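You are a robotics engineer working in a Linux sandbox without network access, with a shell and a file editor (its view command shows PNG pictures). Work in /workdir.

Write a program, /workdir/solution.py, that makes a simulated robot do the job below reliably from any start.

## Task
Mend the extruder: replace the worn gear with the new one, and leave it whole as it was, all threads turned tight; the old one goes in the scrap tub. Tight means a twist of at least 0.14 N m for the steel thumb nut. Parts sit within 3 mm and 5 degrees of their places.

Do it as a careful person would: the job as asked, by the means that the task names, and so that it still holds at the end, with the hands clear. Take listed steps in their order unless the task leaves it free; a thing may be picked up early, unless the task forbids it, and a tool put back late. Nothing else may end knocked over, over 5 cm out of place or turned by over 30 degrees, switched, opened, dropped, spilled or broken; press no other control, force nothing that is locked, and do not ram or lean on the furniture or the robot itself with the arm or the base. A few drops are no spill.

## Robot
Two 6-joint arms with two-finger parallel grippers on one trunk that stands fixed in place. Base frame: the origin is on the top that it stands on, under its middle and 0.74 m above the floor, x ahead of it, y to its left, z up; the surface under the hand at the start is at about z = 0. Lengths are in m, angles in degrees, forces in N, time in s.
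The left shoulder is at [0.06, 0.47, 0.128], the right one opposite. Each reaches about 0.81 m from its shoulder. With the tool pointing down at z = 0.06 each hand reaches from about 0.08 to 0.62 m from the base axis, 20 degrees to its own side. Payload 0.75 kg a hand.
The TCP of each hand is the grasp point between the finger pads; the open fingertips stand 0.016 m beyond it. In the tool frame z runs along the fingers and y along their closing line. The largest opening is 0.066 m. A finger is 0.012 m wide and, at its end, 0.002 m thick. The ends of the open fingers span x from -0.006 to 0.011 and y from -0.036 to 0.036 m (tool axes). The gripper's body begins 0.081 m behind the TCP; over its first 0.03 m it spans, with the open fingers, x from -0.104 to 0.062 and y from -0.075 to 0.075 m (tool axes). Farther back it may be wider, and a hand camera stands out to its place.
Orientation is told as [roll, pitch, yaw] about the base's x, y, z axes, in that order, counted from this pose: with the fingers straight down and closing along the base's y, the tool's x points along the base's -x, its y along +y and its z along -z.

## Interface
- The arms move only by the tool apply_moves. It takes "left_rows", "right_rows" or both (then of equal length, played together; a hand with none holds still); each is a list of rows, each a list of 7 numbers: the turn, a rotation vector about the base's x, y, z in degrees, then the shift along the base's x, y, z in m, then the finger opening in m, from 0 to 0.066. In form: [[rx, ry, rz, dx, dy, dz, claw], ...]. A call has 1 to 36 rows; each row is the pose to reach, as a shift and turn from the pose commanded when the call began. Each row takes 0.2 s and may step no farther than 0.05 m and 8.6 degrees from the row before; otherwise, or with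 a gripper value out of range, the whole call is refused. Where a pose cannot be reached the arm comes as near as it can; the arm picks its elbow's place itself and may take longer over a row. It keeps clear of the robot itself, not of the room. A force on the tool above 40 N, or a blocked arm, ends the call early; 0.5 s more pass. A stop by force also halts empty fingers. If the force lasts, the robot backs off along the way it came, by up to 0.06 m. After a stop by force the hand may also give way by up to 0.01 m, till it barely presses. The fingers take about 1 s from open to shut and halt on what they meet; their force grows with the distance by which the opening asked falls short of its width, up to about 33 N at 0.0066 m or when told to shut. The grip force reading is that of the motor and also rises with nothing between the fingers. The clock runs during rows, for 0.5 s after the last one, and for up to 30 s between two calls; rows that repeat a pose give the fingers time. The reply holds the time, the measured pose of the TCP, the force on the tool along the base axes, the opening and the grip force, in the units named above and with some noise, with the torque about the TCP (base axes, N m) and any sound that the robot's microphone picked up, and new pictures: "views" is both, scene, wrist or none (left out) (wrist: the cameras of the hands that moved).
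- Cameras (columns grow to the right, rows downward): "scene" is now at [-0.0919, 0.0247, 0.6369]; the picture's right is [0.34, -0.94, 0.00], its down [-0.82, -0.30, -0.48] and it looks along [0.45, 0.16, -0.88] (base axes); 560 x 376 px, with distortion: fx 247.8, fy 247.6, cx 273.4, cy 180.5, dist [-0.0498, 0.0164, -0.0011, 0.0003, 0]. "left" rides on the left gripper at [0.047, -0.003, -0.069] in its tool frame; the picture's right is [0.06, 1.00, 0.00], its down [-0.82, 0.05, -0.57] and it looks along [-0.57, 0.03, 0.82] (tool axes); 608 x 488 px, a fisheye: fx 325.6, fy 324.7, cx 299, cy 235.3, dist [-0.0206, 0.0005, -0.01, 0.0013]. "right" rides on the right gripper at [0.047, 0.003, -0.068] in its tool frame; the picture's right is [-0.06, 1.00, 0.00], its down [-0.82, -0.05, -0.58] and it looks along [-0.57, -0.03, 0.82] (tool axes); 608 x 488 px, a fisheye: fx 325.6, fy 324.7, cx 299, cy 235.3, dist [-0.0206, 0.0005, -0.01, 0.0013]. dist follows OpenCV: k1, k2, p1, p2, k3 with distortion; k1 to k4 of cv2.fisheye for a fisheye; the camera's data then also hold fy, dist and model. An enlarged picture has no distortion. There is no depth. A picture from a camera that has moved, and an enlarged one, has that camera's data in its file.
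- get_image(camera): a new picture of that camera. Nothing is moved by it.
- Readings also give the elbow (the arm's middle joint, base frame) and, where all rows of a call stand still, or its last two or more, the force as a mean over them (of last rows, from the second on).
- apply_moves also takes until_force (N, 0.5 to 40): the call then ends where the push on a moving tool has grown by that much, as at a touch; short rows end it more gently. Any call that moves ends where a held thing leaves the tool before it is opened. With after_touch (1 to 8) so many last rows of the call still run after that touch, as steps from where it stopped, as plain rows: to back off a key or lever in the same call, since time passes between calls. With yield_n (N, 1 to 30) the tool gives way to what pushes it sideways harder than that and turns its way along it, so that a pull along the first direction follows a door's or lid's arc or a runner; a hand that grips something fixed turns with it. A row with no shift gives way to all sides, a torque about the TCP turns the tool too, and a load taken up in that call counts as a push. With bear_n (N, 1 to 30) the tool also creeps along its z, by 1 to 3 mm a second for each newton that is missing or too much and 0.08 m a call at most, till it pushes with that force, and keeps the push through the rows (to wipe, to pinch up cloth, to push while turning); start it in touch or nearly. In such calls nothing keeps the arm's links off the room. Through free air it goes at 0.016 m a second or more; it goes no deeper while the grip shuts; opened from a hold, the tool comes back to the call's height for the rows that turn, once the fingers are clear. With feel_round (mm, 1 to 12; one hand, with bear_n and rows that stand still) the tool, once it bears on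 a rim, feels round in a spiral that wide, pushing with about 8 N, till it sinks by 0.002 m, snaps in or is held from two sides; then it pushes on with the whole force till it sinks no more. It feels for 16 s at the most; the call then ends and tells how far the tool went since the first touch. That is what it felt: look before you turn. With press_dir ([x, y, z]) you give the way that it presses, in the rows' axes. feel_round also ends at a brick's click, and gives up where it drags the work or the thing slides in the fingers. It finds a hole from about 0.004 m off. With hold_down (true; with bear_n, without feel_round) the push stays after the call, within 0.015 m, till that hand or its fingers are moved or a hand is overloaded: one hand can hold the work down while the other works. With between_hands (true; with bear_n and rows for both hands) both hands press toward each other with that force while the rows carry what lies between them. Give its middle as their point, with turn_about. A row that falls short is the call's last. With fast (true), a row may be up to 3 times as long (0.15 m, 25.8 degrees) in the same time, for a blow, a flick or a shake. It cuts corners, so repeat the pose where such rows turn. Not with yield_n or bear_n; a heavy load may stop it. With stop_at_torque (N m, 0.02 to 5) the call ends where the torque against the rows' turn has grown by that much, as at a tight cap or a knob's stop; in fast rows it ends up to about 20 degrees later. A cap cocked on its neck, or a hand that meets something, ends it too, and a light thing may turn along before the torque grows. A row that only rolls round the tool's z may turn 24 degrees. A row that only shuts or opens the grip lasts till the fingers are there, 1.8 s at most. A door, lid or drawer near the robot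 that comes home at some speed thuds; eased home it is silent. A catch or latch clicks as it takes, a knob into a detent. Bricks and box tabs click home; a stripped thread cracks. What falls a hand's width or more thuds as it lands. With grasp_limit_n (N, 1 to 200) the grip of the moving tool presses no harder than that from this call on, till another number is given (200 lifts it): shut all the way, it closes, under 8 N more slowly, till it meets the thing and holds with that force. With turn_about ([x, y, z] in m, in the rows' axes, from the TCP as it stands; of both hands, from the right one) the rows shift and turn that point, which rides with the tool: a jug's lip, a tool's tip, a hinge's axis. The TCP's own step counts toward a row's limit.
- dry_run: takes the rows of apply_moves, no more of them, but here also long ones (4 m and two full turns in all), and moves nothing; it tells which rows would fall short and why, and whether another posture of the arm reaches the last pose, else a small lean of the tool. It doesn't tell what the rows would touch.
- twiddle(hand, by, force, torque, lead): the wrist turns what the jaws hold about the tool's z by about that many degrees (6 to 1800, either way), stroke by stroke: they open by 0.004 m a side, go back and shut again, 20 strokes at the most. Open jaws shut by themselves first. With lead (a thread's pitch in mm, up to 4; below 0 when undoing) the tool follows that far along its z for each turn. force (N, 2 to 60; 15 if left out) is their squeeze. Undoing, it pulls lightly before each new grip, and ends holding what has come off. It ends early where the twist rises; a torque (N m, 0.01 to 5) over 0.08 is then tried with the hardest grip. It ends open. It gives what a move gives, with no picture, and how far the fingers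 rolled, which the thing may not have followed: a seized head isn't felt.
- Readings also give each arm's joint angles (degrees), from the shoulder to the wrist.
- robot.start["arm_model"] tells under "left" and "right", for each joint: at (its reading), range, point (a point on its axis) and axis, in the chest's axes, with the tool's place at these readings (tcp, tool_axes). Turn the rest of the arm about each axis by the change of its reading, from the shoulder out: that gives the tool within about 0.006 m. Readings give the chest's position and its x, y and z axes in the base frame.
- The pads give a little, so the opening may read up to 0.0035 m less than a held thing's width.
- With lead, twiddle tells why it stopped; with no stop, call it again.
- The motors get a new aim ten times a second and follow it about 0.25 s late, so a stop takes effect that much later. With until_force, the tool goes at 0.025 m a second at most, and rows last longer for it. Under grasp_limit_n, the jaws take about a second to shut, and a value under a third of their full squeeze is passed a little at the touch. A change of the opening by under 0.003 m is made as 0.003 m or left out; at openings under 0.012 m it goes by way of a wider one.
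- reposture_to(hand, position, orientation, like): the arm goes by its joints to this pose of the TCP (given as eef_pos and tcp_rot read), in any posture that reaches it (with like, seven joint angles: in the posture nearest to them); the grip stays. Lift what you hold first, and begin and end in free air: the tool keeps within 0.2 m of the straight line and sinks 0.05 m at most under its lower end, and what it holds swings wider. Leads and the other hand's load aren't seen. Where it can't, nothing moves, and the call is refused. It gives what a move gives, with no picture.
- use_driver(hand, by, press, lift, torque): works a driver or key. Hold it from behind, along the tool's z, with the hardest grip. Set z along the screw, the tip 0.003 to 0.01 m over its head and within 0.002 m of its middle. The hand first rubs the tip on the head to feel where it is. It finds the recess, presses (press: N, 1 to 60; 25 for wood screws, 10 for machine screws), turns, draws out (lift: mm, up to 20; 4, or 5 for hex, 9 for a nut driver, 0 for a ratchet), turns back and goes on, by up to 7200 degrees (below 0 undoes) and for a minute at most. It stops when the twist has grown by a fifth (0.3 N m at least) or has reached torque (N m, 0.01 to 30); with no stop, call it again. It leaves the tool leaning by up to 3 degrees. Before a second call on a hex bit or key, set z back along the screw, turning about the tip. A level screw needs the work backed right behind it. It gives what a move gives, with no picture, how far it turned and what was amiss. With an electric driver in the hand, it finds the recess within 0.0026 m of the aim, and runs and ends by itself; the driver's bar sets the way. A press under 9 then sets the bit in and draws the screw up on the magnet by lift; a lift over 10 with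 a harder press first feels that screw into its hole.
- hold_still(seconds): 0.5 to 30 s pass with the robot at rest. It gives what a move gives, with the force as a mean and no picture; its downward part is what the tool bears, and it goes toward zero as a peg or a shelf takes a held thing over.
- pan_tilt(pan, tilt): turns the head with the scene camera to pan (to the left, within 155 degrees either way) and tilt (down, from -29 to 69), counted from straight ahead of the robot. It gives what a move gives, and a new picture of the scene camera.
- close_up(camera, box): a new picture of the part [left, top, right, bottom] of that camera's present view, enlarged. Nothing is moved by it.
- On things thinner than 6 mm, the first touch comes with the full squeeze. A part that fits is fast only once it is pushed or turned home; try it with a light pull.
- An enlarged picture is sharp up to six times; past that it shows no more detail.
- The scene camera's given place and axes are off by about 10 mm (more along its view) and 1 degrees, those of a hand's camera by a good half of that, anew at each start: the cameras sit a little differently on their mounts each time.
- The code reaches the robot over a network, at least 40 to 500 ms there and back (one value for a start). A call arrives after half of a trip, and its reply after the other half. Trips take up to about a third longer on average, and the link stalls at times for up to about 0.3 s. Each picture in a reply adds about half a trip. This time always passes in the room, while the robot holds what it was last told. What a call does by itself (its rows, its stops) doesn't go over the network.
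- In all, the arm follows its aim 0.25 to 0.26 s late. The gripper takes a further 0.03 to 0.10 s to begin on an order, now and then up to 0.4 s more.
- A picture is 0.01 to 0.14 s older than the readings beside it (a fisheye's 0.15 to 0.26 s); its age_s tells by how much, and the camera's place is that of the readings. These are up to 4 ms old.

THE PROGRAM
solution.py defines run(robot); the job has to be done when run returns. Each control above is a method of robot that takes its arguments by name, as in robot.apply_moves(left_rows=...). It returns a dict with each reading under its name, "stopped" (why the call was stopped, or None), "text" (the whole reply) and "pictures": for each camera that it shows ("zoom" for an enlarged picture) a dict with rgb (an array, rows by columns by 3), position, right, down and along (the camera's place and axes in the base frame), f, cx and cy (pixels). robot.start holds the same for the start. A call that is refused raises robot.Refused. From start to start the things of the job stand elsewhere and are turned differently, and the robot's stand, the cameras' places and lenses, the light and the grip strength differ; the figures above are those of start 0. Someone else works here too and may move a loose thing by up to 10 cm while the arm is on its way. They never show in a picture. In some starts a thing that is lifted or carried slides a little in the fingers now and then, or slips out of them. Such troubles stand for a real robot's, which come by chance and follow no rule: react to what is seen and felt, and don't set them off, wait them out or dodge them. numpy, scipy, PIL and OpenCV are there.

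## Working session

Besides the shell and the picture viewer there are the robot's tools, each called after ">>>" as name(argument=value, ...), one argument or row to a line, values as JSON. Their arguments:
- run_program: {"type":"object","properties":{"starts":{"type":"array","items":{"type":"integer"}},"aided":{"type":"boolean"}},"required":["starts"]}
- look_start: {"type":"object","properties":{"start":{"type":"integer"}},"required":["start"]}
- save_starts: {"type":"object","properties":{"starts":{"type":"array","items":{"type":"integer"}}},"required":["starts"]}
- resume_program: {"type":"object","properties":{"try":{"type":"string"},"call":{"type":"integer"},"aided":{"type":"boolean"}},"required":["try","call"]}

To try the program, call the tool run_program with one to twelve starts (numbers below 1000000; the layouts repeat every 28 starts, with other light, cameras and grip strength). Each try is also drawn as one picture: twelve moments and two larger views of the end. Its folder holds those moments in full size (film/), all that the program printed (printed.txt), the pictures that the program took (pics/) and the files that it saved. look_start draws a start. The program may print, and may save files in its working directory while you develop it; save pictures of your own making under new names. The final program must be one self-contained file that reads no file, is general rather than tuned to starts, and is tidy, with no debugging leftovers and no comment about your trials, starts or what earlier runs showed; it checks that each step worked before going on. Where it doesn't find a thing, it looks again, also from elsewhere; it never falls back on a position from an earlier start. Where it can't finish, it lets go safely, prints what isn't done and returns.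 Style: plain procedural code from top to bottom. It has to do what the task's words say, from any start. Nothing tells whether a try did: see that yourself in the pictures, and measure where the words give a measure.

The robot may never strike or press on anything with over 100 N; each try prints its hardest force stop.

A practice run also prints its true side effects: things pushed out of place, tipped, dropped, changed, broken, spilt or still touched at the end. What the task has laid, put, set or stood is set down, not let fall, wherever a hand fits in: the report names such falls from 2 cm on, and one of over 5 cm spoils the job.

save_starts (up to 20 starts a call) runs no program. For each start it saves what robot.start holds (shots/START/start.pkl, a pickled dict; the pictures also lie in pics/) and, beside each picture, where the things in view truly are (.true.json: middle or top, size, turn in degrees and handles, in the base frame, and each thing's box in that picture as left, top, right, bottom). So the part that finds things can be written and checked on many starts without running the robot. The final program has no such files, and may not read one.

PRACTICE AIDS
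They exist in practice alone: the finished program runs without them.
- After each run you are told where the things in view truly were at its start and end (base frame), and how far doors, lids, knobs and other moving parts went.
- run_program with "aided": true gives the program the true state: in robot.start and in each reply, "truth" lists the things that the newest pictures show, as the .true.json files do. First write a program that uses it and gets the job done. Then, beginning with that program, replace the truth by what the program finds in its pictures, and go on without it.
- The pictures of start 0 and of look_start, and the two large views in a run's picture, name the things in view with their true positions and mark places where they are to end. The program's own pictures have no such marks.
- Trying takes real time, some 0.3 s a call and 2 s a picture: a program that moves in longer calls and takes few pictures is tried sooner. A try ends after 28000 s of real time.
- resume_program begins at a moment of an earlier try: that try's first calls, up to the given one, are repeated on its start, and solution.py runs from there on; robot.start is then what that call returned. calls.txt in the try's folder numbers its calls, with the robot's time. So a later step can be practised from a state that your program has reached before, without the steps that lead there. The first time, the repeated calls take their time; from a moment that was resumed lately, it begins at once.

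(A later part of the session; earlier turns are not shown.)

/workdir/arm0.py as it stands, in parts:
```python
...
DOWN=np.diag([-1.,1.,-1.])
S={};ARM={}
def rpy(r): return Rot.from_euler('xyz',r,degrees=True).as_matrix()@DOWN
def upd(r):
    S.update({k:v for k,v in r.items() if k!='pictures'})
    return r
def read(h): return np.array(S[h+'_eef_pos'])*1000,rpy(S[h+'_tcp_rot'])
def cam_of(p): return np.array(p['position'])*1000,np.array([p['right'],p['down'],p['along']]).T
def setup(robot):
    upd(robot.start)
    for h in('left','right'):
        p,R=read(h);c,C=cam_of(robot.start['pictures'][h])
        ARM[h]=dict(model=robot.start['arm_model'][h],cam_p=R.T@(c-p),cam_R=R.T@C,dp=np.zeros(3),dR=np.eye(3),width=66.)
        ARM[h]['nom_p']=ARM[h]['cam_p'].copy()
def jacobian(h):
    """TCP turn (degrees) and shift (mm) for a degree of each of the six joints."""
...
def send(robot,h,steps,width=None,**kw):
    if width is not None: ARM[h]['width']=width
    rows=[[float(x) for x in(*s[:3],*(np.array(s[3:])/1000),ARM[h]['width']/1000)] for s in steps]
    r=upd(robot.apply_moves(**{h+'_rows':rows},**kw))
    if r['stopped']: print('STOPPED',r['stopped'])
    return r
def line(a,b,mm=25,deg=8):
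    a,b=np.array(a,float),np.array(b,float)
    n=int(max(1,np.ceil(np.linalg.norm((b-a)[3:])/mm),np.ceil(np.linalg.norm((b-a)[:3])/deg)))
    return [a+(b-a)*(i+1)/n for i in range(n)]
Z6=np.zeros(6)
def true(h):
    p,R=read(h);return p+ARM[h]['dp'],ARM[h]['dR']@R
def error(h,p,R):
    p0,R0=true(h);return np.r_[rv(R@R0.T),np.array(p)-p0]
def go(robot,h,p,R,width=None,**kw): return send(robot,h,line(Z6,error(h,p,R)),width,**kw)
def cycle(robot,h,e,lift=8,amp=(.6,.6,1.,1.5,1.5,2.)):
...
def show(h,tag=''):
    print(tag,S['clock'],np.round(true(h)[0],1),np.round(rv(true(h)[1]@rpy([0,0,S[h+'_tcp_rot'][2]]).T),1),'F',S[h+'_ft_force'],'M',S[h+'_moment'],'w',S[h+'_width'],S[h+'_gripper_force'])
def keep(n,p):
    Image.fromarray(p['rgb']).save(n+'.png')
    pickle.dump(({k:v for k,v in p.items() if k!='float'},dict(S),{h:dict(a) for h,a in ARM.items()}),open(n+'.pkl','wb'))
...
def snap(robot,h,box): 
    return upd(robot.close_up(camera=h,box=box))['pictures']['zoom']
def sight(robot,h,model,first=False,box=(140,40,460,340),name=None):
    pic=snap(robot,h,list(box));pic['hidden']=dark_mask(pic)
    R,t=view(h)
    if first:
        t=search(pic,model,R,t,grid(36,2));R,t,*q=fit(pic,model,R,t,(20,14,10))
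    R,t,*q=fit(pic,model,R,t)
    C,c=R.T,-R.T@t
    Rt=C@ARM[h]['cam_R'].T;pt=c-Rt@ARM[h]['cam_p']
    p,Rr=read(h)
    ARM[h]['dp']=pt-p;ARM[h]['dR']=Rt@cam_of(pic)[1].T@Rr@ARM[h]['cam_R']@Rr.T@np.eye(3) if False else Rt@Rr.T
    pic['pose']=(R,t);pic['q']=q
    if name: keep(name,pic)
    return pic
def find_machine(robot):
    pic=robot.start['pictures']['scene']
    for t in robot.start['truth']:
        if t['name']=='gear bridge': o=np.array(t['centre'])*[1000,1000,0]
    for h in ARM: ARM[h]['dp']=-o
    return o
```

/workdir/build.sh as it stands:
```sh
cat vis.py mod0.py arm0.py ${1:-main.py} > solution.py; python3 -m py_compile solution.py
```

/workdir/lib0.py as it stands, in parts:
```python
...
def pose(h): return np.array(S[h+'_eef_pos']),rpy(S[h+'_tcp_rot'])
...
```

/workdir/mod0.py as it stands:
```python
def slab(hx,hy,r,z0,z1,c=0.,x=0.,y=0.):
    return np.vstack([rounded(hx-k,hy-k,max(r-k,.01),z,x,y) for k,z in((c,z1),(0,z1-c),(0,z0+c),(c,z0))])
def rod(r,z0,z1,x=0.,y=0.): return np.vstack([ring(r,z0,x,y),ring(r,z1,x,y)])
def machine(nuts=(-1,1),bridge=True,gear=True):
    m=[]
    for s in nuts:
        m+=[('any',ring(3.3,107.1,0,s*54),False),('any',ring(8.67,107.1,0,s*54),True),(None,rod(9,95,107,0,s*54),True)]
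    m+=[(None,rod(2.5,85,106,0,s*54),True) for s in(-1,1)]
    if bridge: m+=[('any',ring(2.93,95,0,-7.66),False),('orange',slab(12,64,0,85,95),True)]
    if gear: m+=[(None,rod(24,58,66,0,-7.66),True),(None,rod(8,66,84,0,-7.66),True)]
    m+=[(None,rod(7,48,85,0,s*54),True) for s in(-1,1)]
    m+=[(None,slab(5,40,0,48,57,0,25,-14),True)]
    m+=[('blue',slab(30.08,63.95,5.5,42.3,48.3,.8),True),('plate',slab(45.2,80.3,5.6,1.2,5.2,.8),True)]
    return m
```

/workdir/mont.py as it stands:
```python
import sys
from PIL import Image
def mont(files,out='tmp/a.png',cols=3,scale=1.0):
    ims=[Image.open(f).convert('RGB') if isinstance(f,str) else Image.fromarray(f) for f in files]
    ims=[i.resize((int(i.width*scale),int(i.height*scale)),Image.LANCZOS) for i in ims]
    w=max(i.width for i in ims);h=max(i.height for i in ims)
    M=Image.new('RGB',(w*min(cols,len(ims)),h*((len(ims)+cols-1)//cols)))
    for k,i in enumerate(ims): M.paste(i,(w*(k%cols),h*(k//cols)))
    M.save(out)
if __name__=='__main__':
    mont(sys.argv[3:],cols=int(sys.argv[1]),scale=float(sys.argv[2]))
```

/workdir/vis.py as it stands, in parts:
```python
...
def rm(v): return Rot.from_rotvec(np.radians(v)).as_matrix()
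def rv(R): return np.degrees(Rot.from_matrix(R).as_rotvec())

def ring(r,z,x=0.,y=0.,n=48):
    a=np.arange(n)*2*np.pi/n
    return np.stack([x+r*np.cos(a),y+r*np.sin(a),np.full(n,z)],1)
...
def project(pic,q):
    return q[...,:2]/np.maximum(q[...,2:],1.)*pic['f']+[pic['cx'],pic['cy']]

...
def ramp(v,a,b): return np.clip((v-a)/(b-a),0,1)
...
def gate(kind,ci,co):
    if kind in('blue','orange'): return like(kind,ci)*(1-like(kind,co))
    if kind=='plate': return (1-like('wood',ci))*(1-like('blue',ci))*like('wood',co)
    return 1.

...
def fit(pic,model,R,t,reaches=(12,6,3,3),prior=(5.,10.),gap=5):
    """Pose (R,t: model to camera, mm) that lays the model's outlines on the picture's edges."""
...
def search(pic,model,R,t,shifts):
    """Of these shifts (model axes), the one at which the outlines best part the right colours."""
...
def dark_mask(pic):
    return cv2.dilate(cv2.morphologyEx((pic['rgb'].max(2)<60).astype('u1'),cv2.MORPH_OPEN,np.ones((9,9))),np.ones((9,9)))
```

View /workdir/tmp/a.png

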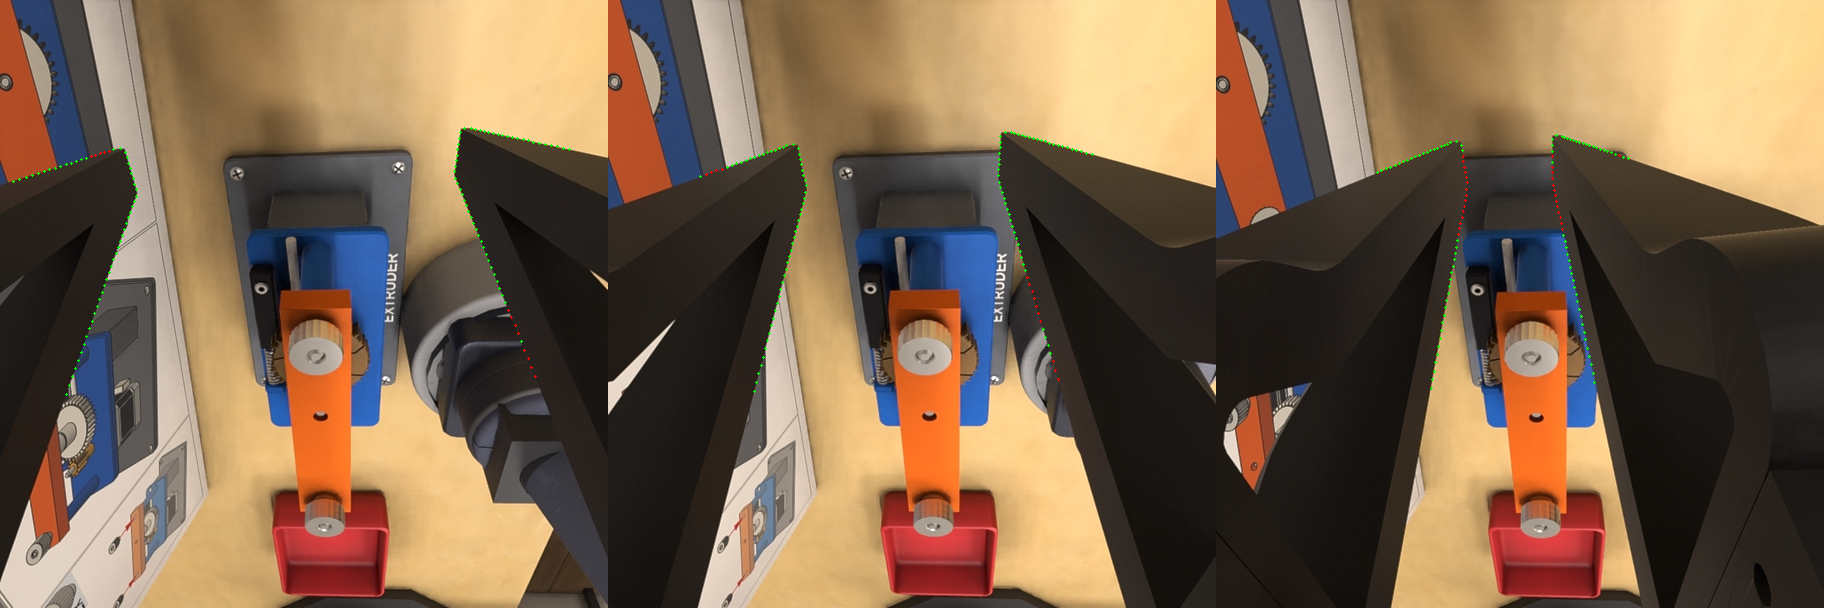

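```bash
cd /workdir
python3 - <<'E'
s=open('vis.py').read()
s=s.replace("    if kind=='plate':","    if kind=='finger': return ramp(ci.max(-1),110,70)*ramp(co.max(-1)-ci.max(-1),10,40)\n    if kind=='plate':")
s+='''
def cube(r,step):
    a=np.arange(-r,r+.1,step)
    return np.array([[x,y,z] for x in a for y in a for z in a])
'''
open('vis.py','w').write(s)
s=open('mod0.py').read()
s+='''
def finger_tips(w):
    V=np.array([[8.39,0,16],[-1.38,-.16,15.68],[8.39,1.57,16],[-16.45,4.08,-25],[12.42,11.17,-5]])
    return [('finger',(V+[0,w/2,0])*[1,s,1],False) for s in(-1,1)]
def finger_bodies(w):
    tip=np.array([[8.39,0,16],[-1.38,-.16,15.68],[8.39,1.57,16],[-25,6.5,-48],[16.3,20.3,-25],[15,4,-25]])
    root=np.array([[-25,6.5,-48],[20,6,-25],[22,20,-22],[22,70,-22],[-25,70,-48]])
    return [(V+[0,w/2,0])*[1,s,1] for s in(-1,1) for V in(tip,root)]
'''
open('mod0.py','w').write(s)
s=open('arm0.py').read()
s=s.replace("pic=snap(robot,h,list(box));pic['hidden']=dark_mask(pic)","pic=snap(robot,h,list(box))\n    if first: calibrate(h,pic)\n    mask_fingers(h,pic)")
s=s.replace("ARM[h]['dR']=Rt@cam_of(pic)[1].T@Rr@ARM[h]['cam_R']@Rr.T@np.eye(3) if False else Rt@Rr.T","ARM[h]['dR']=Rt@Rr.T")
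s+='''
import builtins
np.set_printoptions(suppress=True,linewidth=200)
def print(*a):
    with open('log.txt','a') as f: builtins.print(*a,file=f)
def calibrate(h,pic):
    a=ARM[h];m=finger_tips(S[h+'_width']*1000)
    R=a['cam_R'].T;t=-R@a['cam_p']
    t=search(pic,m,R,t,cube(10,1))
    R,t,*q=fit(pic,m,R,t,(12,8,5,3,3),prior=(.7,10))
    print('cal',np.round(q,2),np.round(rv(R.T@a['cam_R'].T),2),np.round(-R.T@t-a['cam_p'],2))
    a['cam_R'],a['cam_p']=R.T,-R.T@t
def mask_fingers(h,pic):
    a=ARM[h];m=np.zeros(pic['rgb'].shape[:2],np.uint8)
    for V in finger_bodies(S[h+'_width']*1000):
        uv=project(pic,(V-a['cam_p'])@a['cam_R'])
        cv2.fillConvexPoly(m,cv2.convexHull(np.clip(uv,-9000,9000).round().astype(np.int32)),1)
    pic['hidden']=cv2.dilate(m,np.ones((11,11)))
def settle(robot,h,p,R,M,tol=.6,n=5,name=None):
    for i in range(n):
        cycle(robot,h,error(h,p,R))
        pic=sight(robot,h,M,name=name);e=error(h,p,R)
        print('settle',np.round(e,2),np.round(pic['q'],2))
        if np.linalg.norm(e[3:5])<tol and abs(e[:3]).max()<.7: break
def lower(robot,h,z,step=1.5,**kw):
    return send(robot,h,line(Z6,[0,0,0,0,0,z-true(h)[0][2]],step),**kw)
def brief(r): return ' | '.join(l for l in r['text'].split('\\n') if not l.startswith(('left_','right_','chest','head','clock','left j','right j')))
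'''
open('arm0.py','w').write(s)
E
cat > main.py <<'E'
def run(robot):
    setup(robot);o=find_machine(robot);h='right'
    p,R=true(h)
    go(robot,h,[p[0],p[1],330],R)
    go(robot,h,[20,-200,300],rpy([0,0,45]))
    Y=rpy([0,0,90])
    go(robot,h,[0,-80,170],Y)
    M=machine()
    pic=sight(robot,h,M,True,name='first');print(pic['q'],ARM[h]['dp']+o,rv(ARM[h]['dR']))
    go(robot,h,[0,-54,135],Y,30)
    settle(robot,h,[0,-55,128],Y,M,name='hover')
    lower(robot,h,114);show(h,'low');sight(robot,h,M,name='low');show(h,'low')
    for i in range(6):
        r=upd(robot.twiddle(hand=h,by=-360,force=20,lead=-0.8));print(brief(r));show(h,f'tw{i}')
        pic=sight(robot,h,machine((1,)),name=f'tw{i}');show(h,f'tw{i}');print(pic['q'],S[h+'_tcp_rot'])
        if S[h+'_width']<.02: break
E
sh build.sh
```

```text
(no output)
```

>>> run_program(
  starts=[7],
  aided=true,
)

```text
start 7: the program ran to its end; ended at 417 s after 25 calls; force stops 0; side effects: ex bridge is still touched; picture: runs/009_start7/film.png
truly, at the start (base frame, m): new gear middle [0.027, -0.296, 0.014], turned 119.0 degrees; gear bridge middle [0.095, -0.02, 0.09], turned -90.0 degrees; steel thumb nut middle [0.095, 0.034, 0.101], turned -90.0 degrees; steel thumb nut middle [0.095, -0.074, 0.101], turned -90.0 degrees; worn gear middle [0.095, -0.028, 0.062], turned -90.0 degrees; scrap tub top [0.095, 0.25, 0.004], turned -90.0 degrees
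truly, at the end (base frame, m): new gear middle [0.027, -0.296, 0.014], turned 119.0 degrees; gear bearing middle [0.095, -0.028, 0.08], turned -90.0 degrees; gear bridge middle [0.095, -0.02, 0.09], turned -90.0 degrees; steel thumb nut middle [0.095, 0.034, 0.101], turned -87.0 degrees; steel thumb nut middle [0.095, -0.074, 0.101], turned 51.0 degrees; worn gear middle [0.095, -0.027, 0.062], turned -89.0 degrees; scrap tub top [0.095, 0.25, 0.004], turned -90.0 degrees; leaflet middle [0.255, -0.026, 0.142], turned -94.0 degrees; gear holder middle [0.105, -0.21, 0.009], turned -90.0 degrees; scrap tub middle [0.095, 0.25, 0.015], turned -90.0 degrees
```

```bash
cd /workdir; cat runs/009_start7/log.txt; python3 mont.py 4 0.7 runs/009_start7/{low,tw0,tw1,tw5}.png
```

```text
cal [124.     0.52   0.2 ] [0.28 0.02 0.24] [-0.74  1.78 -5.78]
[422, np.float64(0.9356984478935698), 0.21759670670577339] [ 3.20493468 -1.32000849  0.93900023] [-0.86700021 -0.50047802 -1.64148825]
settle [-0.96 -0.11 -0.48  0.06 -3.57 -2.89] [471.     0.94   0.3 ]
settle [ 0.03  0.21 -0.   -0.72 -0.59 -0.82] [457.     0.96   0.3 ]
settle [ 0.12 -0.1   0.11  0.29  0.3   1.33] [448.     0.97   0.3 ]
low 23.3 [ -0.5 -55.6 115. ] [-0.1  0.2 -1.7] F [-0.5, 1.2, 3.8] M [-0.27, -0.12, 0.05] w 0.0299 0.0
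low 23.3 [ -0.4 -55.5 114.5] [-0.1  0.1 -1.6] F [-0.5, 1.2, 3.8] M [-0.27, -0.12, 0.05] w 0.0299 0.0
fingers rolled: -143.0 | strokes: 5
tw0 96.9 [ -2.8 -52.1  98.8] [-0.9 -1.4 -1.6] F [-0.5, 1.3, 0.4] M [-0.07, 0.09, 0.0] w 0.066 0.0
tw0 96.9 [ -2.3 -51.9  99.2] [-1.  -1.6 -1.3] F [-0.5, 1.3, 0.4] M [-0.07, 0.09, 0.0] w 0.066 0.0
[312, np.float64(0.9069767441860465), 0.5462621579996741] [1.0, 0.1, -97.8]
fingers rolled: -3.0 | strokes: 3 | stopped: the arm has no room for the strokes
tw1 135.3 [ -1.2 -53.3  97.4] [-1.4 -2.5 -1.3] F [1.8, -2.6, 0.3] M [0.17, 0.18, 0.08] w 0.0251 18.8
tw1 135.3 [ -1.  -53.2  97.4] [-1.2 -2.6 -1.4] F [1.8, -2.6, 0.3] M [0.17, 0.18, 0.08] w 0.0251 18.8
[236, np.float64(0.8), 0.47247333589759705] [2.0, -0.1, -96.8]
fingers rolled: -3.0 | strokes: 3
tw2 204.3 [ -3.2 -50.2  80. ] [-1.9 -4.  -1.4] F [-0.3, -0.4, 2.7] M [0.01, 0.0, 0.0] w 0.066 0.0
tw2 204.3 [ -3.4 -50.1  79.9] [-1.9 -4.  -1.1] F [-0.3, -0.4, 2.7] M [0.01, 0.0, 0.0] w 0.066 0.0
[190, np.float64(0.811965811965812), 0.6912426222007516] [3.5, -0.7, -95.3]
fingers rolled: -2.0 | strokes: 2
tw3 274.5 [ -0.9 -49.8  77. ] [-3.6 -4.6 -1. ] F [-0.3, 0.4, 2.4] M [-0.01, 0.09, -0.02] w 0.0658 0.1
tw3 274.5 [ -0.7 -49.8  77.1] [-3.9 -4.9 -1. ] F [-0.3, 0.4, 2.4] M [-0.01, 0.09, -0.02] w 0.0658 0.1
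[76, np.float64(0.8941176470588236), 0.6440782871773275] [4.4, -2.1, -97.9]
fingers rolled: -3.0 | strokes: 3
tw4 344.8 [ 11.2 -50.3  68.4] [-4.8 -6.6 -0.9] F [3.2, -0.5, 6.2] M [-0.05, 0.23, 0.0] w 0.0651 0.1
tw4 344.8 [ 10.  -50.7  68. ] [-4.7 -7.4 -1.6] F [3.2, -0.5, 6.2] M [-0.05, 0.23, 0.0] w 0.0651 0.1
[108, np.float64(0.9230769230769231), 0.2708466829835288] [6.1, -3.0, -94.7]
fingers rolled: -2.0 | strokes: 2 | stopped: the grip shut on nothing
tw5 416.1 [  0.2 -46.9  73.5] [-5.1 -7.5 -1.6] F [-0.3, -1.3, 0.3] M [-0.03, -0.01, 0.23] w 0.0191 18.5
tw5 416.1 [  0.7 -43.9  85.7] [-4.6 -5.5 -1.6] F [-0.3, -1.3, 0.3] M [-0.03, -0.01, 0.23] w 0.0191 18.5
[27, np.float64(0.1267605633802817), 0.36045123324434936] [6.0, -3.7, -91.9]
```

View /workdir/tmp/a.png

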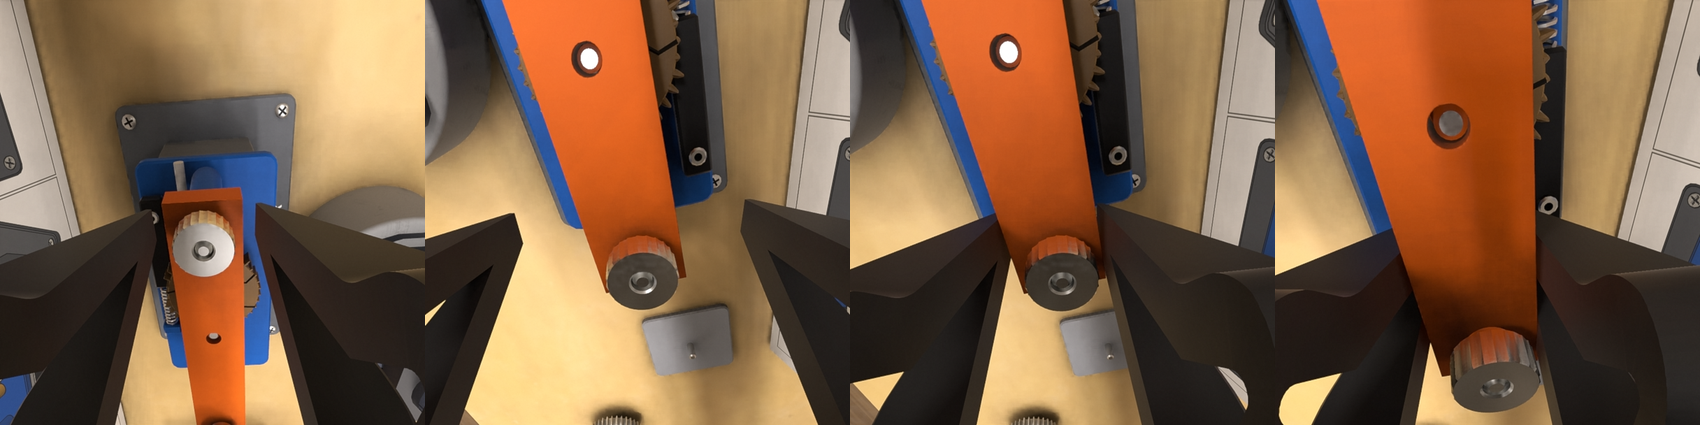

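```bash
cd /workdir
python3 - <<'E'
s=open('arm0.py').read()
s=s.replace("    if r['stopped']: print('STOPPED',r['stopped'])\n","""    if r['stopped']: print('STOPPED',r['stopped'],brief(r))
    a=ARM[h]
    if 'cp' in a:
        e=np.array(steps[-1]);a['cp']=a['cp']+e[3:];a['cR']=rm(e[:3])@a['cR']
""")
s+='''
def sync(robot,h,p=None,R=None):
    a=ARM[h]
    if p is None: p,R=read(h)
    else: p,R=np.array(p)-a['dp'],a['dR'].T@R
    r=upd(robot.reposture_to(hand=h,position=[float(x) for x in p/1000],orientation=[float(x) for x in Rot.from_matrix(R@DOWN).as_euler('xyz',degrees=True)],like=S[h+'_joint angles']))
    a['cp'],a['cR']=p,R
    return r
def lag(h):
    p,R=read(h);return np.r_[rv(ARM[h]['cR']@R.T),ARM[h]['cp']-p]
def roll_rows(h,deg,rise=0,step=23):
    ax=-ARM[h]['cR'][:,2];n=int(np.ceil(abs(deg)/step))
    return [np.r_[ax*deg*(i+1)/n,0,0,rise*(i+1)/n] for i in range(n)]
def show(h,tag=''):
    print(tag,S['clock'],np.round(true(h)[0],1),np.round(true(h)[1][:2,2]*57.3,1),'lag',np.round(lag(h),1),'F',S[h+'_ft_force'],'M',S[h+'_moment'],'w',S[h+'_width'],S[h+'_gripper_force'],'q6',S[h+'_joint angles'][6])
def go(robot,h,p,R,width=None,**kw):
    a=ARM[h]
    if 'cp' not in a: return send(robot,h,line(Z6,error(h,p,R)),width,**kw)
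    return send(robot,h,line(Z6,np.r_[rv(a['dR'].T@R@a['cR'].T),np.array(p)-a['dp']-a['cp']]),width,**kw)
def nut_model(): return [('any',ring(3.3,0),False),('any',ring(8.67,0),True)]
def nut_height(pic,s,z0=107):
    R,t=pic['pose'];best=None
    for z in np.arange(z0-1,z0+5,1.):
        r=fit(pic,nut_model(),R,t+R@[0,54*s,z],(6,3,3),prior=(.5,3),gap=3)
        if best is None or r[2]>best[2]: best=r
    return R.T@(best[1]-t),best[3]
'''
open('arm0.py','w').write(s)
E
cat > main.py <<'E'
def run(robot):
    setup(robot);o=find_machine(robot);h='right'
    p,R=true(h)
    go(robot,h,[p[0],p[1],330],R)
    go(robot,h,[20,-200,300],rpy([0,0,45]))
    Y=rpy([0,0,90])
    r=sync(robot,h,[0,-100,220],Y);show(h,'sync');print(brief(r))
    go(robot,h,[0,-80,170],Y);show(h)
    M=machine()
    pic=sight(robot,h,M,True,name='first');print(pic['q'],ARM[h]['dp']+o,rv(ARM[h]['dR']))
    go(robot,h,[0,-54,135],Y,30)
    settle(robot,h,[0,-54,128],Y,M,name='hover');show(h)
    for d in (90,70,-160,-150,150):
        send(robot,h,roll_rows(h,d));show(h,f'roll {d}')
    settle(robot,h,[0,-54,128],Y,M,name='hover');show(h)
    lower(robot,h,114.5);show(h,'low');sight(robot,h,M,name='low');show(h,'low')
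    z=107
    for i in range(5):
        send(robot,h,roll_rows(h,-150),26);show(h,'back')
        send(robot,h,[Z6]*2,0);show(h,'grip')
        send(robot,h,roll_rows(h,20,0,5));show(h,'turn')
        send(robot,h,roll_rows(h,280,.7));show(h,'turn')
        send(robot,h,[Z6]*2,26);show(h,'open')
        send(robot,h,roll_rows(h,-150));show(h,'mid')
        pic=sight(robot,h,machine((1,)),name=f'tw{i}');show(h,f'tw{i}')
        n,q=nut_height(pic,-1,z);z=n[2];print('nut',np.round(n,2),q,[(t['centre'],t['yaw']) for t in S['truth'] if 'nut' in t['name']])
E
sh build.sh
```

```text
(no output)
```

>>> run_program(
  starts=[7],
  aided=true,
)

```text
start 7: the program ran to its end; ended at 110 s after 58 calls; force stops 0; side effects: none; picture: runs/010_start7/film.png
truly, at the start (base frame, m): new gear middle [0.027, -0.296, 0.014], turned 119.0 degrees; gear bridge middle [0.095, -0.02, 0.09], turned -90.0 degrees; steel thumb nut middle [0.095, 0.034, 0.101], turned -90.0 degrees; steel thumb nut middle [0.095, -0.074, 0.101], turned -90.0 degrees; worn gear middle [0.095, -0.028, 0.062], turned -90.0 degrees; scrap tub top [0.095, 0.25, 0.004], turned -90.0 degrees
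truly, at the end (base frame, m): new gear middle [0.027, -0.296, 0.014], turned 119.0 degrees; gear bridge middle [0.095, -0.02, 0.09], turned -90.0 degrees; steel thumb nut middle [0.095, 0.034, 0.101], turned -90.0 degrees; steel thumb nut middle [0.095, -0.074, 0.104], turned -45.0 degrees; worn gear middle [0.095, -0.028, 0.062], turned -90.0 degrees; scrap tub top [0.095, 0.25, 0.004], turned -90.0 degrees; leaflet middle [0.255, -0.026, 0.142], turned -94.0 degrees; gear holder middle [0.105, -0.21, 0.009], turned -90.0 degrees; scrap tub middle [0.095, 0.25, 0.015], turned -90.0 degrees
```

```bash
cd /workdir; cat runs/010_start7/log.txt | grep -v '^open\|^back'
```

```text
sync 7.0 [   0.2 -103.9  214.8] [-0.1 -1.3] lag [ 1.3 -0.1  0.  -0.2  3.9  5.2] F [-1.3, -9.3, -3.6] M [-0.24, -0.06, 0.03] w 0.066 0.1 q6 -5.8

 8.4 [  0.3 -81.  168.7] [-0.1 -0.5] lag [ 0.5 -0.1  0.  -0.3  1.   1.3] F [-0.2, 0.2, 5.4] M [-0.15, 0.05, 0.04] w 0.066 0.0 q6 -5.5
cal [126.     0.52   0.21] [0.28 0.03 0.24] [-0.76  1.8  -5.8 ]
[420, np.float64(0.9292035398230089), 0.2235219210291256] [ 3.34276398 -1.63276551  0.5009244 ] [-0.72188983 -0.49676984 -1.76840518]
settle [-0.8   0.11 -0.3   0.28 -4.77 -2.7 ] [476.     0.94   0.37]
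settle [ 0.32  0.01 -0.3  -0.83  0.42  1.31] [453.     0.97   0.31]
settle [ 0.22 -0.07 -0.06 -0.45  0.11  1.15] [451.     0.97   0.31]
 20.0 [  0.4 -54.1 126.8] [-0.1 -0.2] lag [ 0.9  0.2 -0.3 -2.2  1.   5.1] F [1.4, 5.8, 3.4] M [-0.27, -0.07, 0.03] w 0.0299 0.1 q6 -6.9
roll 90 22.5 [ -1.7 -54.8 126.3] [-0.3 -0.2] lag [ 0.9 -0.   0.2 -0.1  1.7  5.6] F [-0.2, 0.8, 0.1] M [0.09, -0.08, 0.04] w 0.0299 0.1 q6 -96.2
roll 70 24.2 [ -1.8 -54.7 126.2] [-0.3 -0.2] lag [ 0.9 -0.   0.  -0.   1.6  5.7] F [0.2, 1.9, 0.5] M [0.13, -0.05, -0.04] w 0.0299 0.0 q6 -166.4
roll -160 26.5 [ -1.4 -55.2 125.5] [-0.2 -0.4] lag [ 1.1  0.1 -0.5 -0.4  2.1  6.4] F [1.2, 3.6, 0.8] M [-0.23, -0.02, 0.04] w 0.0299 0.1 q6 -6.9
roll -150 28.8 [ -1.7 -54.9 125.6] [-0.3 -0.3] lag [ 1.  -0.  -0.6 -0.1  1.8  6.3] F [0.1, 0.4, 1.2] M [-0.22, -0.06, -0.02] w 0.0299 0.1 q6 142.9
roll 150 31.1 [ -1.6 -54.9 125.5] [-0.4 -0.3] lag [ 1.  -0.1  0.4 -0.2  1.8  6.4] F [-0.1, -2.7, -0.5] M [0.14, 0.04, -0.03] w 0.0299 0.1 q6 -6.1
settle [ 0.04  0.22 -0.48 -1.52 -1.35 -1.83] [456.     0.94   0.27]
settle [-0.1   0.09 -0.08  0.25 -0.01 -0.1 ] [459.     0.96   0.31]
 36.8 [ -0.3 -54.  128.1] [0.1 0.1] lag [ 0.9  0.2 -0.1 -1.2  0.9  4.6] F [1.1, 4.8, 3.4] M [-0.26, -0.08, 0.07] w 0.0299 0.1 q6 -6.7
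low 40.5 [ -0.3 -54.1 117.6] [0.1 0.5] lag [ 0.5  0.2 -0.1 -1.2  1.   1.5] F [0.3, 1.4, 5.2] M [-0.22, -0.07, 0.04] w 0.0299 0.0 q6 -6.7
low 40.5 [ -0.4 -54.2 117.4] [0.1 0.5] lag [ 0.5  0.2 -0.1 -1.2  1.   1.5] F [0.3, 1.4, 5.2] M [-0.22, -0.07, 0.04] w 0.0299 0.0 q6 -6.7
grip 45.1 [ -0.  -54.5 116. ] [0.  0.4] lag [ 0.6  0.1  0.  -1.6  1.3  2.9] F [0.1, -4.1, 1.7] M [0.25, -0.04, 0.01] w 0.0168 33.2 q6 143.2
turn 46.8 [  0.1 -54.4 116.1] [-0.   0.5] lag [ 0.5  0.1  0.5 -1.7  1.2  2.8] F [0.4, -2.7, 3.1] M [0.05, 0.08, -0.04] w 0.0168 32.3 q6 123.7
turn 50.3 [ -0.2 -54.4 116.5] [-0.1  0.4] lag [ 0.6 -0.   0.6 -1.4  1.2  3.1] F [1.0, -0.2, 2.6] M [0.28, -0.03, 0.01] w 0.0168 33.0 q6 -156.2
mid 54.1 [ -1.5 -55.2 115.5] [-0.2  0.3] lag [ 0.7 -0.1 -0.2 -0.1  2.   4.1] F [0.1, -3.6, -0.2] M [0.11, 0.03, -0.01] w 0.0267 0.1 q6 -6.9
tw0 54.1 [ -1.5 -55.2 115.8] [-0.1  0.3] lag [ 0.7 -0.1 -0.2 -0.1  2.   4.1] F [0.1, -3.6, -0.2] M [0.11, 0.03, -0.01] w 0.0267 0.1 q6 -6.9
nut [ -0.12 -54.03 107.85] 0.9745762711864406 [([0.095, 0.034, 0.101], -90.0), ([0.095, -0.074, 0.101], -152.0)]
grip 58.8 [  0.1 -54.5 115.3] [-0.1  0.5] lag [ 0.5  0.  -0.1 -1.7  1.3  4.6] F [1.2, -0.8, 2.0] M [0.16, 0.03, -0.04] w 0.0166 32.9 q6 143.1
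turn 60.5 [  0.2 -54.5 115.3] [-0.   0.5] lag [ 0.5  0.1  0.2 -1.8  1.3  4.6] F [0.1, -2.1, 0.3] M [0.17, 0.0, -0.04] w 0.0166 33.2 q6 123.4
turn 64.0 [ -0.1 -54.5 115.8] [-0.1  0.4] lag [ 0.6 -0.   0.7 -1.5  1.3  4.8] F [0.4, 3.1, 2.0] M [0.07, 0.19, -0.05] w 0.0166 33.2 q6 -156.1
mid 67.7 [ -1.5 -55.  115.7] [-0.1  0.3] lag [ 0.7 -0.1 -0.3 -0.1  1.8  4.9] F [0.6, -2.9, -0.5] M [0.2, 0.06, -0.04] w 0.0267 0.1 q6 -7.0
tw1 67.7 [ -1.5 -54.9 115.4] [-0.2  0.3] lag [ 0.7 -0.1 -0.3 -0.1  1.8  4.9] F [0.6, -2.9, -0.5] M [0.2, 0.06, -0.04] w 0.0267 0.1 q6 -7.0
nut [ -0.14 -54.02 108.48] 0.9663865546218487 [([0.095, 0.034, 0.101], -90.0), ([0.095, -0.074, 0.102], 142.0)]
grip 72.7 [  0.1 -54.8 115.2] [0.1 0.3] lag [ 0.7  0.2 -0.1 -1.7  1.7  5.1] F [0.9, 3.3, 3.4] M [-0.18, 0.05, 0.02] w 0.0168 33.1 q6 143.2
turn 74.4 [  0.3 -54.7 115.2] [-0.   0.4] lag [ 0.7  0.1  0.8 -1.9  1.6  5.1] F [0.5, -4.2, 0.4] M [0.24, 0.11, -0.01] w 0.0168 32.9 q6 124.1
turn 77.8 [ -0.4 -54.8 115.7] [-0.1  0.3] lag [ 0.7  0.   0.9 -1.2  1.7  5.3] F [-0.1, 2.4, 2.5] M [0.24, 0.14, -0.07] w 0.0168 32.7 q6 -155.9
mid 81.6 [ -0.9 -55.  115.2] [-0.2  0.2] lag [ 0.8 -0.1 -0.3 -0.7  1.9  5.8] F [0.4, -2.6, 0.5] M [0.26, -0.03, -0.02] w 0.0258 0.0 q6 -7.1
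tw2 81.6 [ -1.  -55.2 115.5] [-0.2  0.2] lag [ 0.8 -0.1 -0.3 -0.7  1.9  5.8] F [0.4, -2.6, 0.5] M [0.26, -0.03, -0.02] w 0.0258 0.0 q6 -7.1
nut [ -0.16 -53.98 109.07] 1.0 [([0.095, 0.034, 0.101], -90.0), ([0.095, -0.074, 0.103], 79.0)]
grip 86.2 [  0.4 -55.1 115.6] [0.  0.2] lag [ 0.8  0.2  0.1 -2.1  1.8  5.7] F [1.5, 1.8, 0.4] M [0.0, 0.03, 0.0] w 0.0166 32.8 q6 143.3
turn 87.9 [  0.7 -54.9 115.6] [-0.1  0.3] lag [ 0.8  0.   0.3 -2.4  1.6  5.7] F [0.5, 1.2, -0.1] M [-0.18, -0.21, -0.01] w 0.0166 32.6 q6 123.4
turn 91.5 [ -0.8 -55.2 116.3] [-0.2  0.1] lag [ 0.9 -0.1  0.6 -0.9  1.9  5.7] F [0.4, -0.2, 0.4] M [0.07, 0.12, -0.05] w 0.0166 33.6 q6 -156.2
mid 95.2 [ -1.  -55.6 116.1] [-0.2  0.1] lag [ 0.9 -0.1 -0.5 -0.7  2.3  5.9] F [-0.3, -3.1, 0.1] M [0.24, 0.01, 0.01] w 0.0265 0.0 q6 -7.2
tw3 95.2 [ -0.9 -55.4 115.8] [-0.2  0.1] lag [ 0.9 -0.1 -0.5 -0.7  2.3  5.9] F [-0.3, -3.1, 0.1] M [0.24, 0.01, 0.01] w 0.0265 0.0 q6 -7.2
nut [ -0.18 -53.98 109.72] 0.975 [([0.095, 0.034, 0.101], -90.0), ([0.095, -0.074, 0.103], 16.0)]
grip 99.9 [  0.3 -54.6 115.8] [-0.   0.2] lag [ 0.8  0.1  0.  -1.9  1.5  5.9] F [1.4, 1.5, 0.3] M [0.02, 0.14, 0.0] w 0.0168 32.8 q6 143.2
turn 101.6 [  0.4 -54.5 115.8] [0.1 0.3] lag [ 0.7  0.2  0.5 -2.   1.4  5.9] F [0.8, 4.8, 1.0] M [-0.37, 0.13, -0.05] w 0.0168 32.9 q6 123.8
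turn 105.1 [ -0.5 -54.7 116.3] [-0.1  0.2] lag [ 0.8 -0.   0.6 -1.1  1.6  6.1] F [0.2, 1.9, 0.9] M [0.21, -0.01, 0.0] w 0.0168 32.9 q6 -156.2
mid 108.9 [ -0.6 -55.9 116. ] [-0.2  0. ] lag [ 1.  -0.  -0.5 -1.   2.8  6.4] F [0.1, -4.8, -2.3] M [0.2, -0.07, 0.04] w 0.0258 0.1 q6 -7.2
tw4 108.9 [ -1.  -56.  116.1] [-0.1 -0.1] lag [ 1.  -0.  -0.5 -1.   2.8  6.4] F [0.1, -4.8, -2.3] M [0.2, -0.07, 0.04] w 0.0258 0.1 q6 -7.2
nut [ -0.19 -54.04 110.47] 0.9416666666666667 [([0.095, 0.034, 0.101], -90.0), ([0.095, -0.074, 0.104], -45.0)]
```

```bash
cd /workdir
cat >> arm0.py <<'E'
def send2(robot,h,steps,widths,**kw):
    rows=[[float(x) for x in(*s[:3],*(np.array(s[3:])/1000),w/1000)] for s,w in zip(steps,widths)]
    r=upd(robot.apply_moves(**{h+'_rows':rows},**kw));a=ARM[h];a['width']=widths[-1]
    if r['stopped']: print('STOPPED',r['stopped'],brief(r))
    e=np.array(steps[-1]);a['cp']=a['cp']+e[3:];a['cR']=rm(e[:3])@a['cR']
    return r
def cycle(robot,h,e,lift=16,amp=(.7,.6,1.,1.5,1.5,2.)):
    J=jacobian(h)
    dq=np.linalg.solve(J,[0,0,0,0,0,-1.])
    s=np.where(abs(dq)>.01,np.sign(dq),1)
    s[[0,3,5]]=1
    back=J@(-s*np.array(amp))+[0,0,0,0,0,lift]
    up=np.array([0,0,0,0,0,lift+4.])
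    steps=line(Z6,up)+line(up,e+back)+[e+back]+[e+back*k for k in(.7,.45,.28,.16,.07,0)]
    return send(robot,h,steps)
def q6(h): return S[h+'_joint angles'][6]
def truths(n): return [(t['centre'],t['yaw'],t['tilt']) for t in S['truth'] if n in t['name'] and 'centre' in t]
def undo(robot,h,s,M):
    Y=rpy([0,0,90])
    go(robot,h,[0,54*s,138],Y,30)
    settle(robot,h,[0,54*s,128],Y,M,tol=1)
    lower(robot,h,115,2);z=107
    for i in range(25):
        st=roll_rows(h,q6(h)-165);send(robot,h,st,26)
        e=np.array([0,54*s,z+7.5])-true(h)[0];show(h,f'open{i}')
        send(robot,h,[np.r_[0,0,0,e*.6]]*2)
        st=[Z6]+roll_rows(h,330,.73);send(robot,h,st,0);z+=.73
        show(h,f'turn{i}');print(z,truths('nut'))
        if z>114:
            z0=true(h)[0][2];lower(robot,h,z0+12,3);show(h,'pull')
            if true(h)[0][2]>z0+4: break
            send(robot,h,line(Z6,[0,0,0,0,0,-12],4))
        send(robot,h,[Z6],26)
    send(robot,h,line(Z6,[0,0,0,0,0,15],4));send(robot,h,roll_rows(h,q6(h)))
    sight(robot,h,machine(()),name=f'held{s}');keep(f'heldz{s}',snap(robot,h,[240,150,360,270]))
def put(robot,h,x,y,z,yaw=90,w=30):
    Y=rpy([0,0,yaw]);p=true(h)[0]
    go(robot,h,[p[0],p[1],150],rpy([0,0,90]));go(robot,h,[x,y,150],Y);go(robot,h,[x,y,z+25],Y);show(h,'put')
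    send(robot,h,line(Z6,[0,0,0,0,0,-15],5));show(h,'put')
    for i in range(8):
        z0=true(h)[0][2];send(robot,h,line(Z6,[0,0,0,0,0,-4],1.4));show(h,'put')
        if z0-true(h)[0][2]<1.5: break
    send(robot,h,[Z6],w);show(h,'put');send(robot,h,line(Z6,[0,0,0,0,0,30],8))
    keep(f'put{x}_{y}',snap(robot,h,[200,100,400,300]))
    go(robot,h,[x,y,150],Y)
E
cat > main.py <<'E'
def run(robot):
    setup(robot);o=find_machine(robot);h='right'
    p,R=true(h)
    go(robot,h,[p[0],p[1],330],R)
    go(robot,h,[20,-200,300],rpy([0,0,45]))
    Y=rpy([0,0,90])
    r=sync(robot,h,[0,-100,220],Y)
    go(robot,h,[0,-80,170],Y)
    M=machine()
    pic=sight(robot,h,M,True,name='first')
    undo(robot,h,-1,M);put(robot,h,-60,-130,19.5)
    go(robot,h,[0,54,150],Y)
    undo(robot,h,1,machine((1,)));put(robot,h,-60,-170,19.5)
    M=machine(())
    go(robot,h,[0,0,150],Y,40)
    settle(robot,h,[0,-3,125],Y,M,name='br')
    lower(robot,h,103,2);show(h,'low');send(robot,h,[Z6]*2,0);show(h,'grip');sight(robot,h,M,name='brgrip');show(h,'grip')
    for i in range(6):
        send(robot,h,line(Z6,[0,0,0,0,0,6],2));show(h,'lift');print(truths('bridge'))
    M=machine((),False)
    sight(robot,h,M,name='brheld')
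    put(robot,h,-130,-170,18,90,40)
    k=0
    for p,ob in (([0,-30,125],[0,0,90]),([0,-8,112],[0,0,90]),([0,-75,125],[0,0,90]),([20,0,130],[0,0,0]),([-10,-20,125],[0,0,180]),([0,-90,120],[25,0,60]),([0,40,130],[0,0,90])):
        go(robot,h,np.array(p)+[0,0,20],rpy(ob),50);go(robot,h,p,rpy(ob));send(robot,h,[Z6]*2)
        sight(robot,h,M,name=f'v{k}');k+=1
    keep('scene',snap(robot,'scene',[200,150,400,284]))
    pickle.dump(ARM,open('arm.pkl','wb'))
E
sh build.sh
```

```text
(no output)
```

>>> run_program(
  starts=[7],
  aided=true,
)

```text
start 7: the program ran to its end; ended at 374 s after 183 calls; force stops 0; side effects: none; picture: runs/011_start7/film.png
truly, at the start (base frame, m): new gear middle [0.027, -0.296, 0.014], turned 119.0 degrees; gear bridge middle [0.095, -0.02, 0.09], turned -90.0 degrees; steel thumb nut middle [0.095, 0.034, 0.101], turned -90.0 degrees; steel thumb nut middle [0.095, -0.074, 0.101], turned -90.0 degrees; worn gear middle [0.095, -0.028, 0.062], turned -90.0 degrees; scrap tub top [0.095, 0.25, 0.004], turned -90.0 degrees
truly, at the end (base frame, m): new gear middle [0.027, -0.296, 0.014], turned 119.0 degrees; gear bearing middle [0.095, -0.028, 0.08], turned -90.0 degrees; gear bridge middle [-0.034, -0.186, 0.005], turned -90.0 degrees; steel thumb nut middle [0.036, -0.189, 0.006], turned 166.0 degrees; steel thumb nut middle [0.036, -0.15, 0.006], turned 171.0 degrees; worn gear middle [0.095, -0.028, 0.062], turned -90.0 degrees; scrap tub top [0.095, 0.25, 0.004], turned -90.0 degrees; scrap tub middle [0.095, 0.25, 0.015], turned -90.0 degrees; leaflet middle [0.255, -0.026, 0.142], turned -94.0 degrees; gear holder middle [0.105, -0.21, 0.009], turned -90.0 degrees
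```

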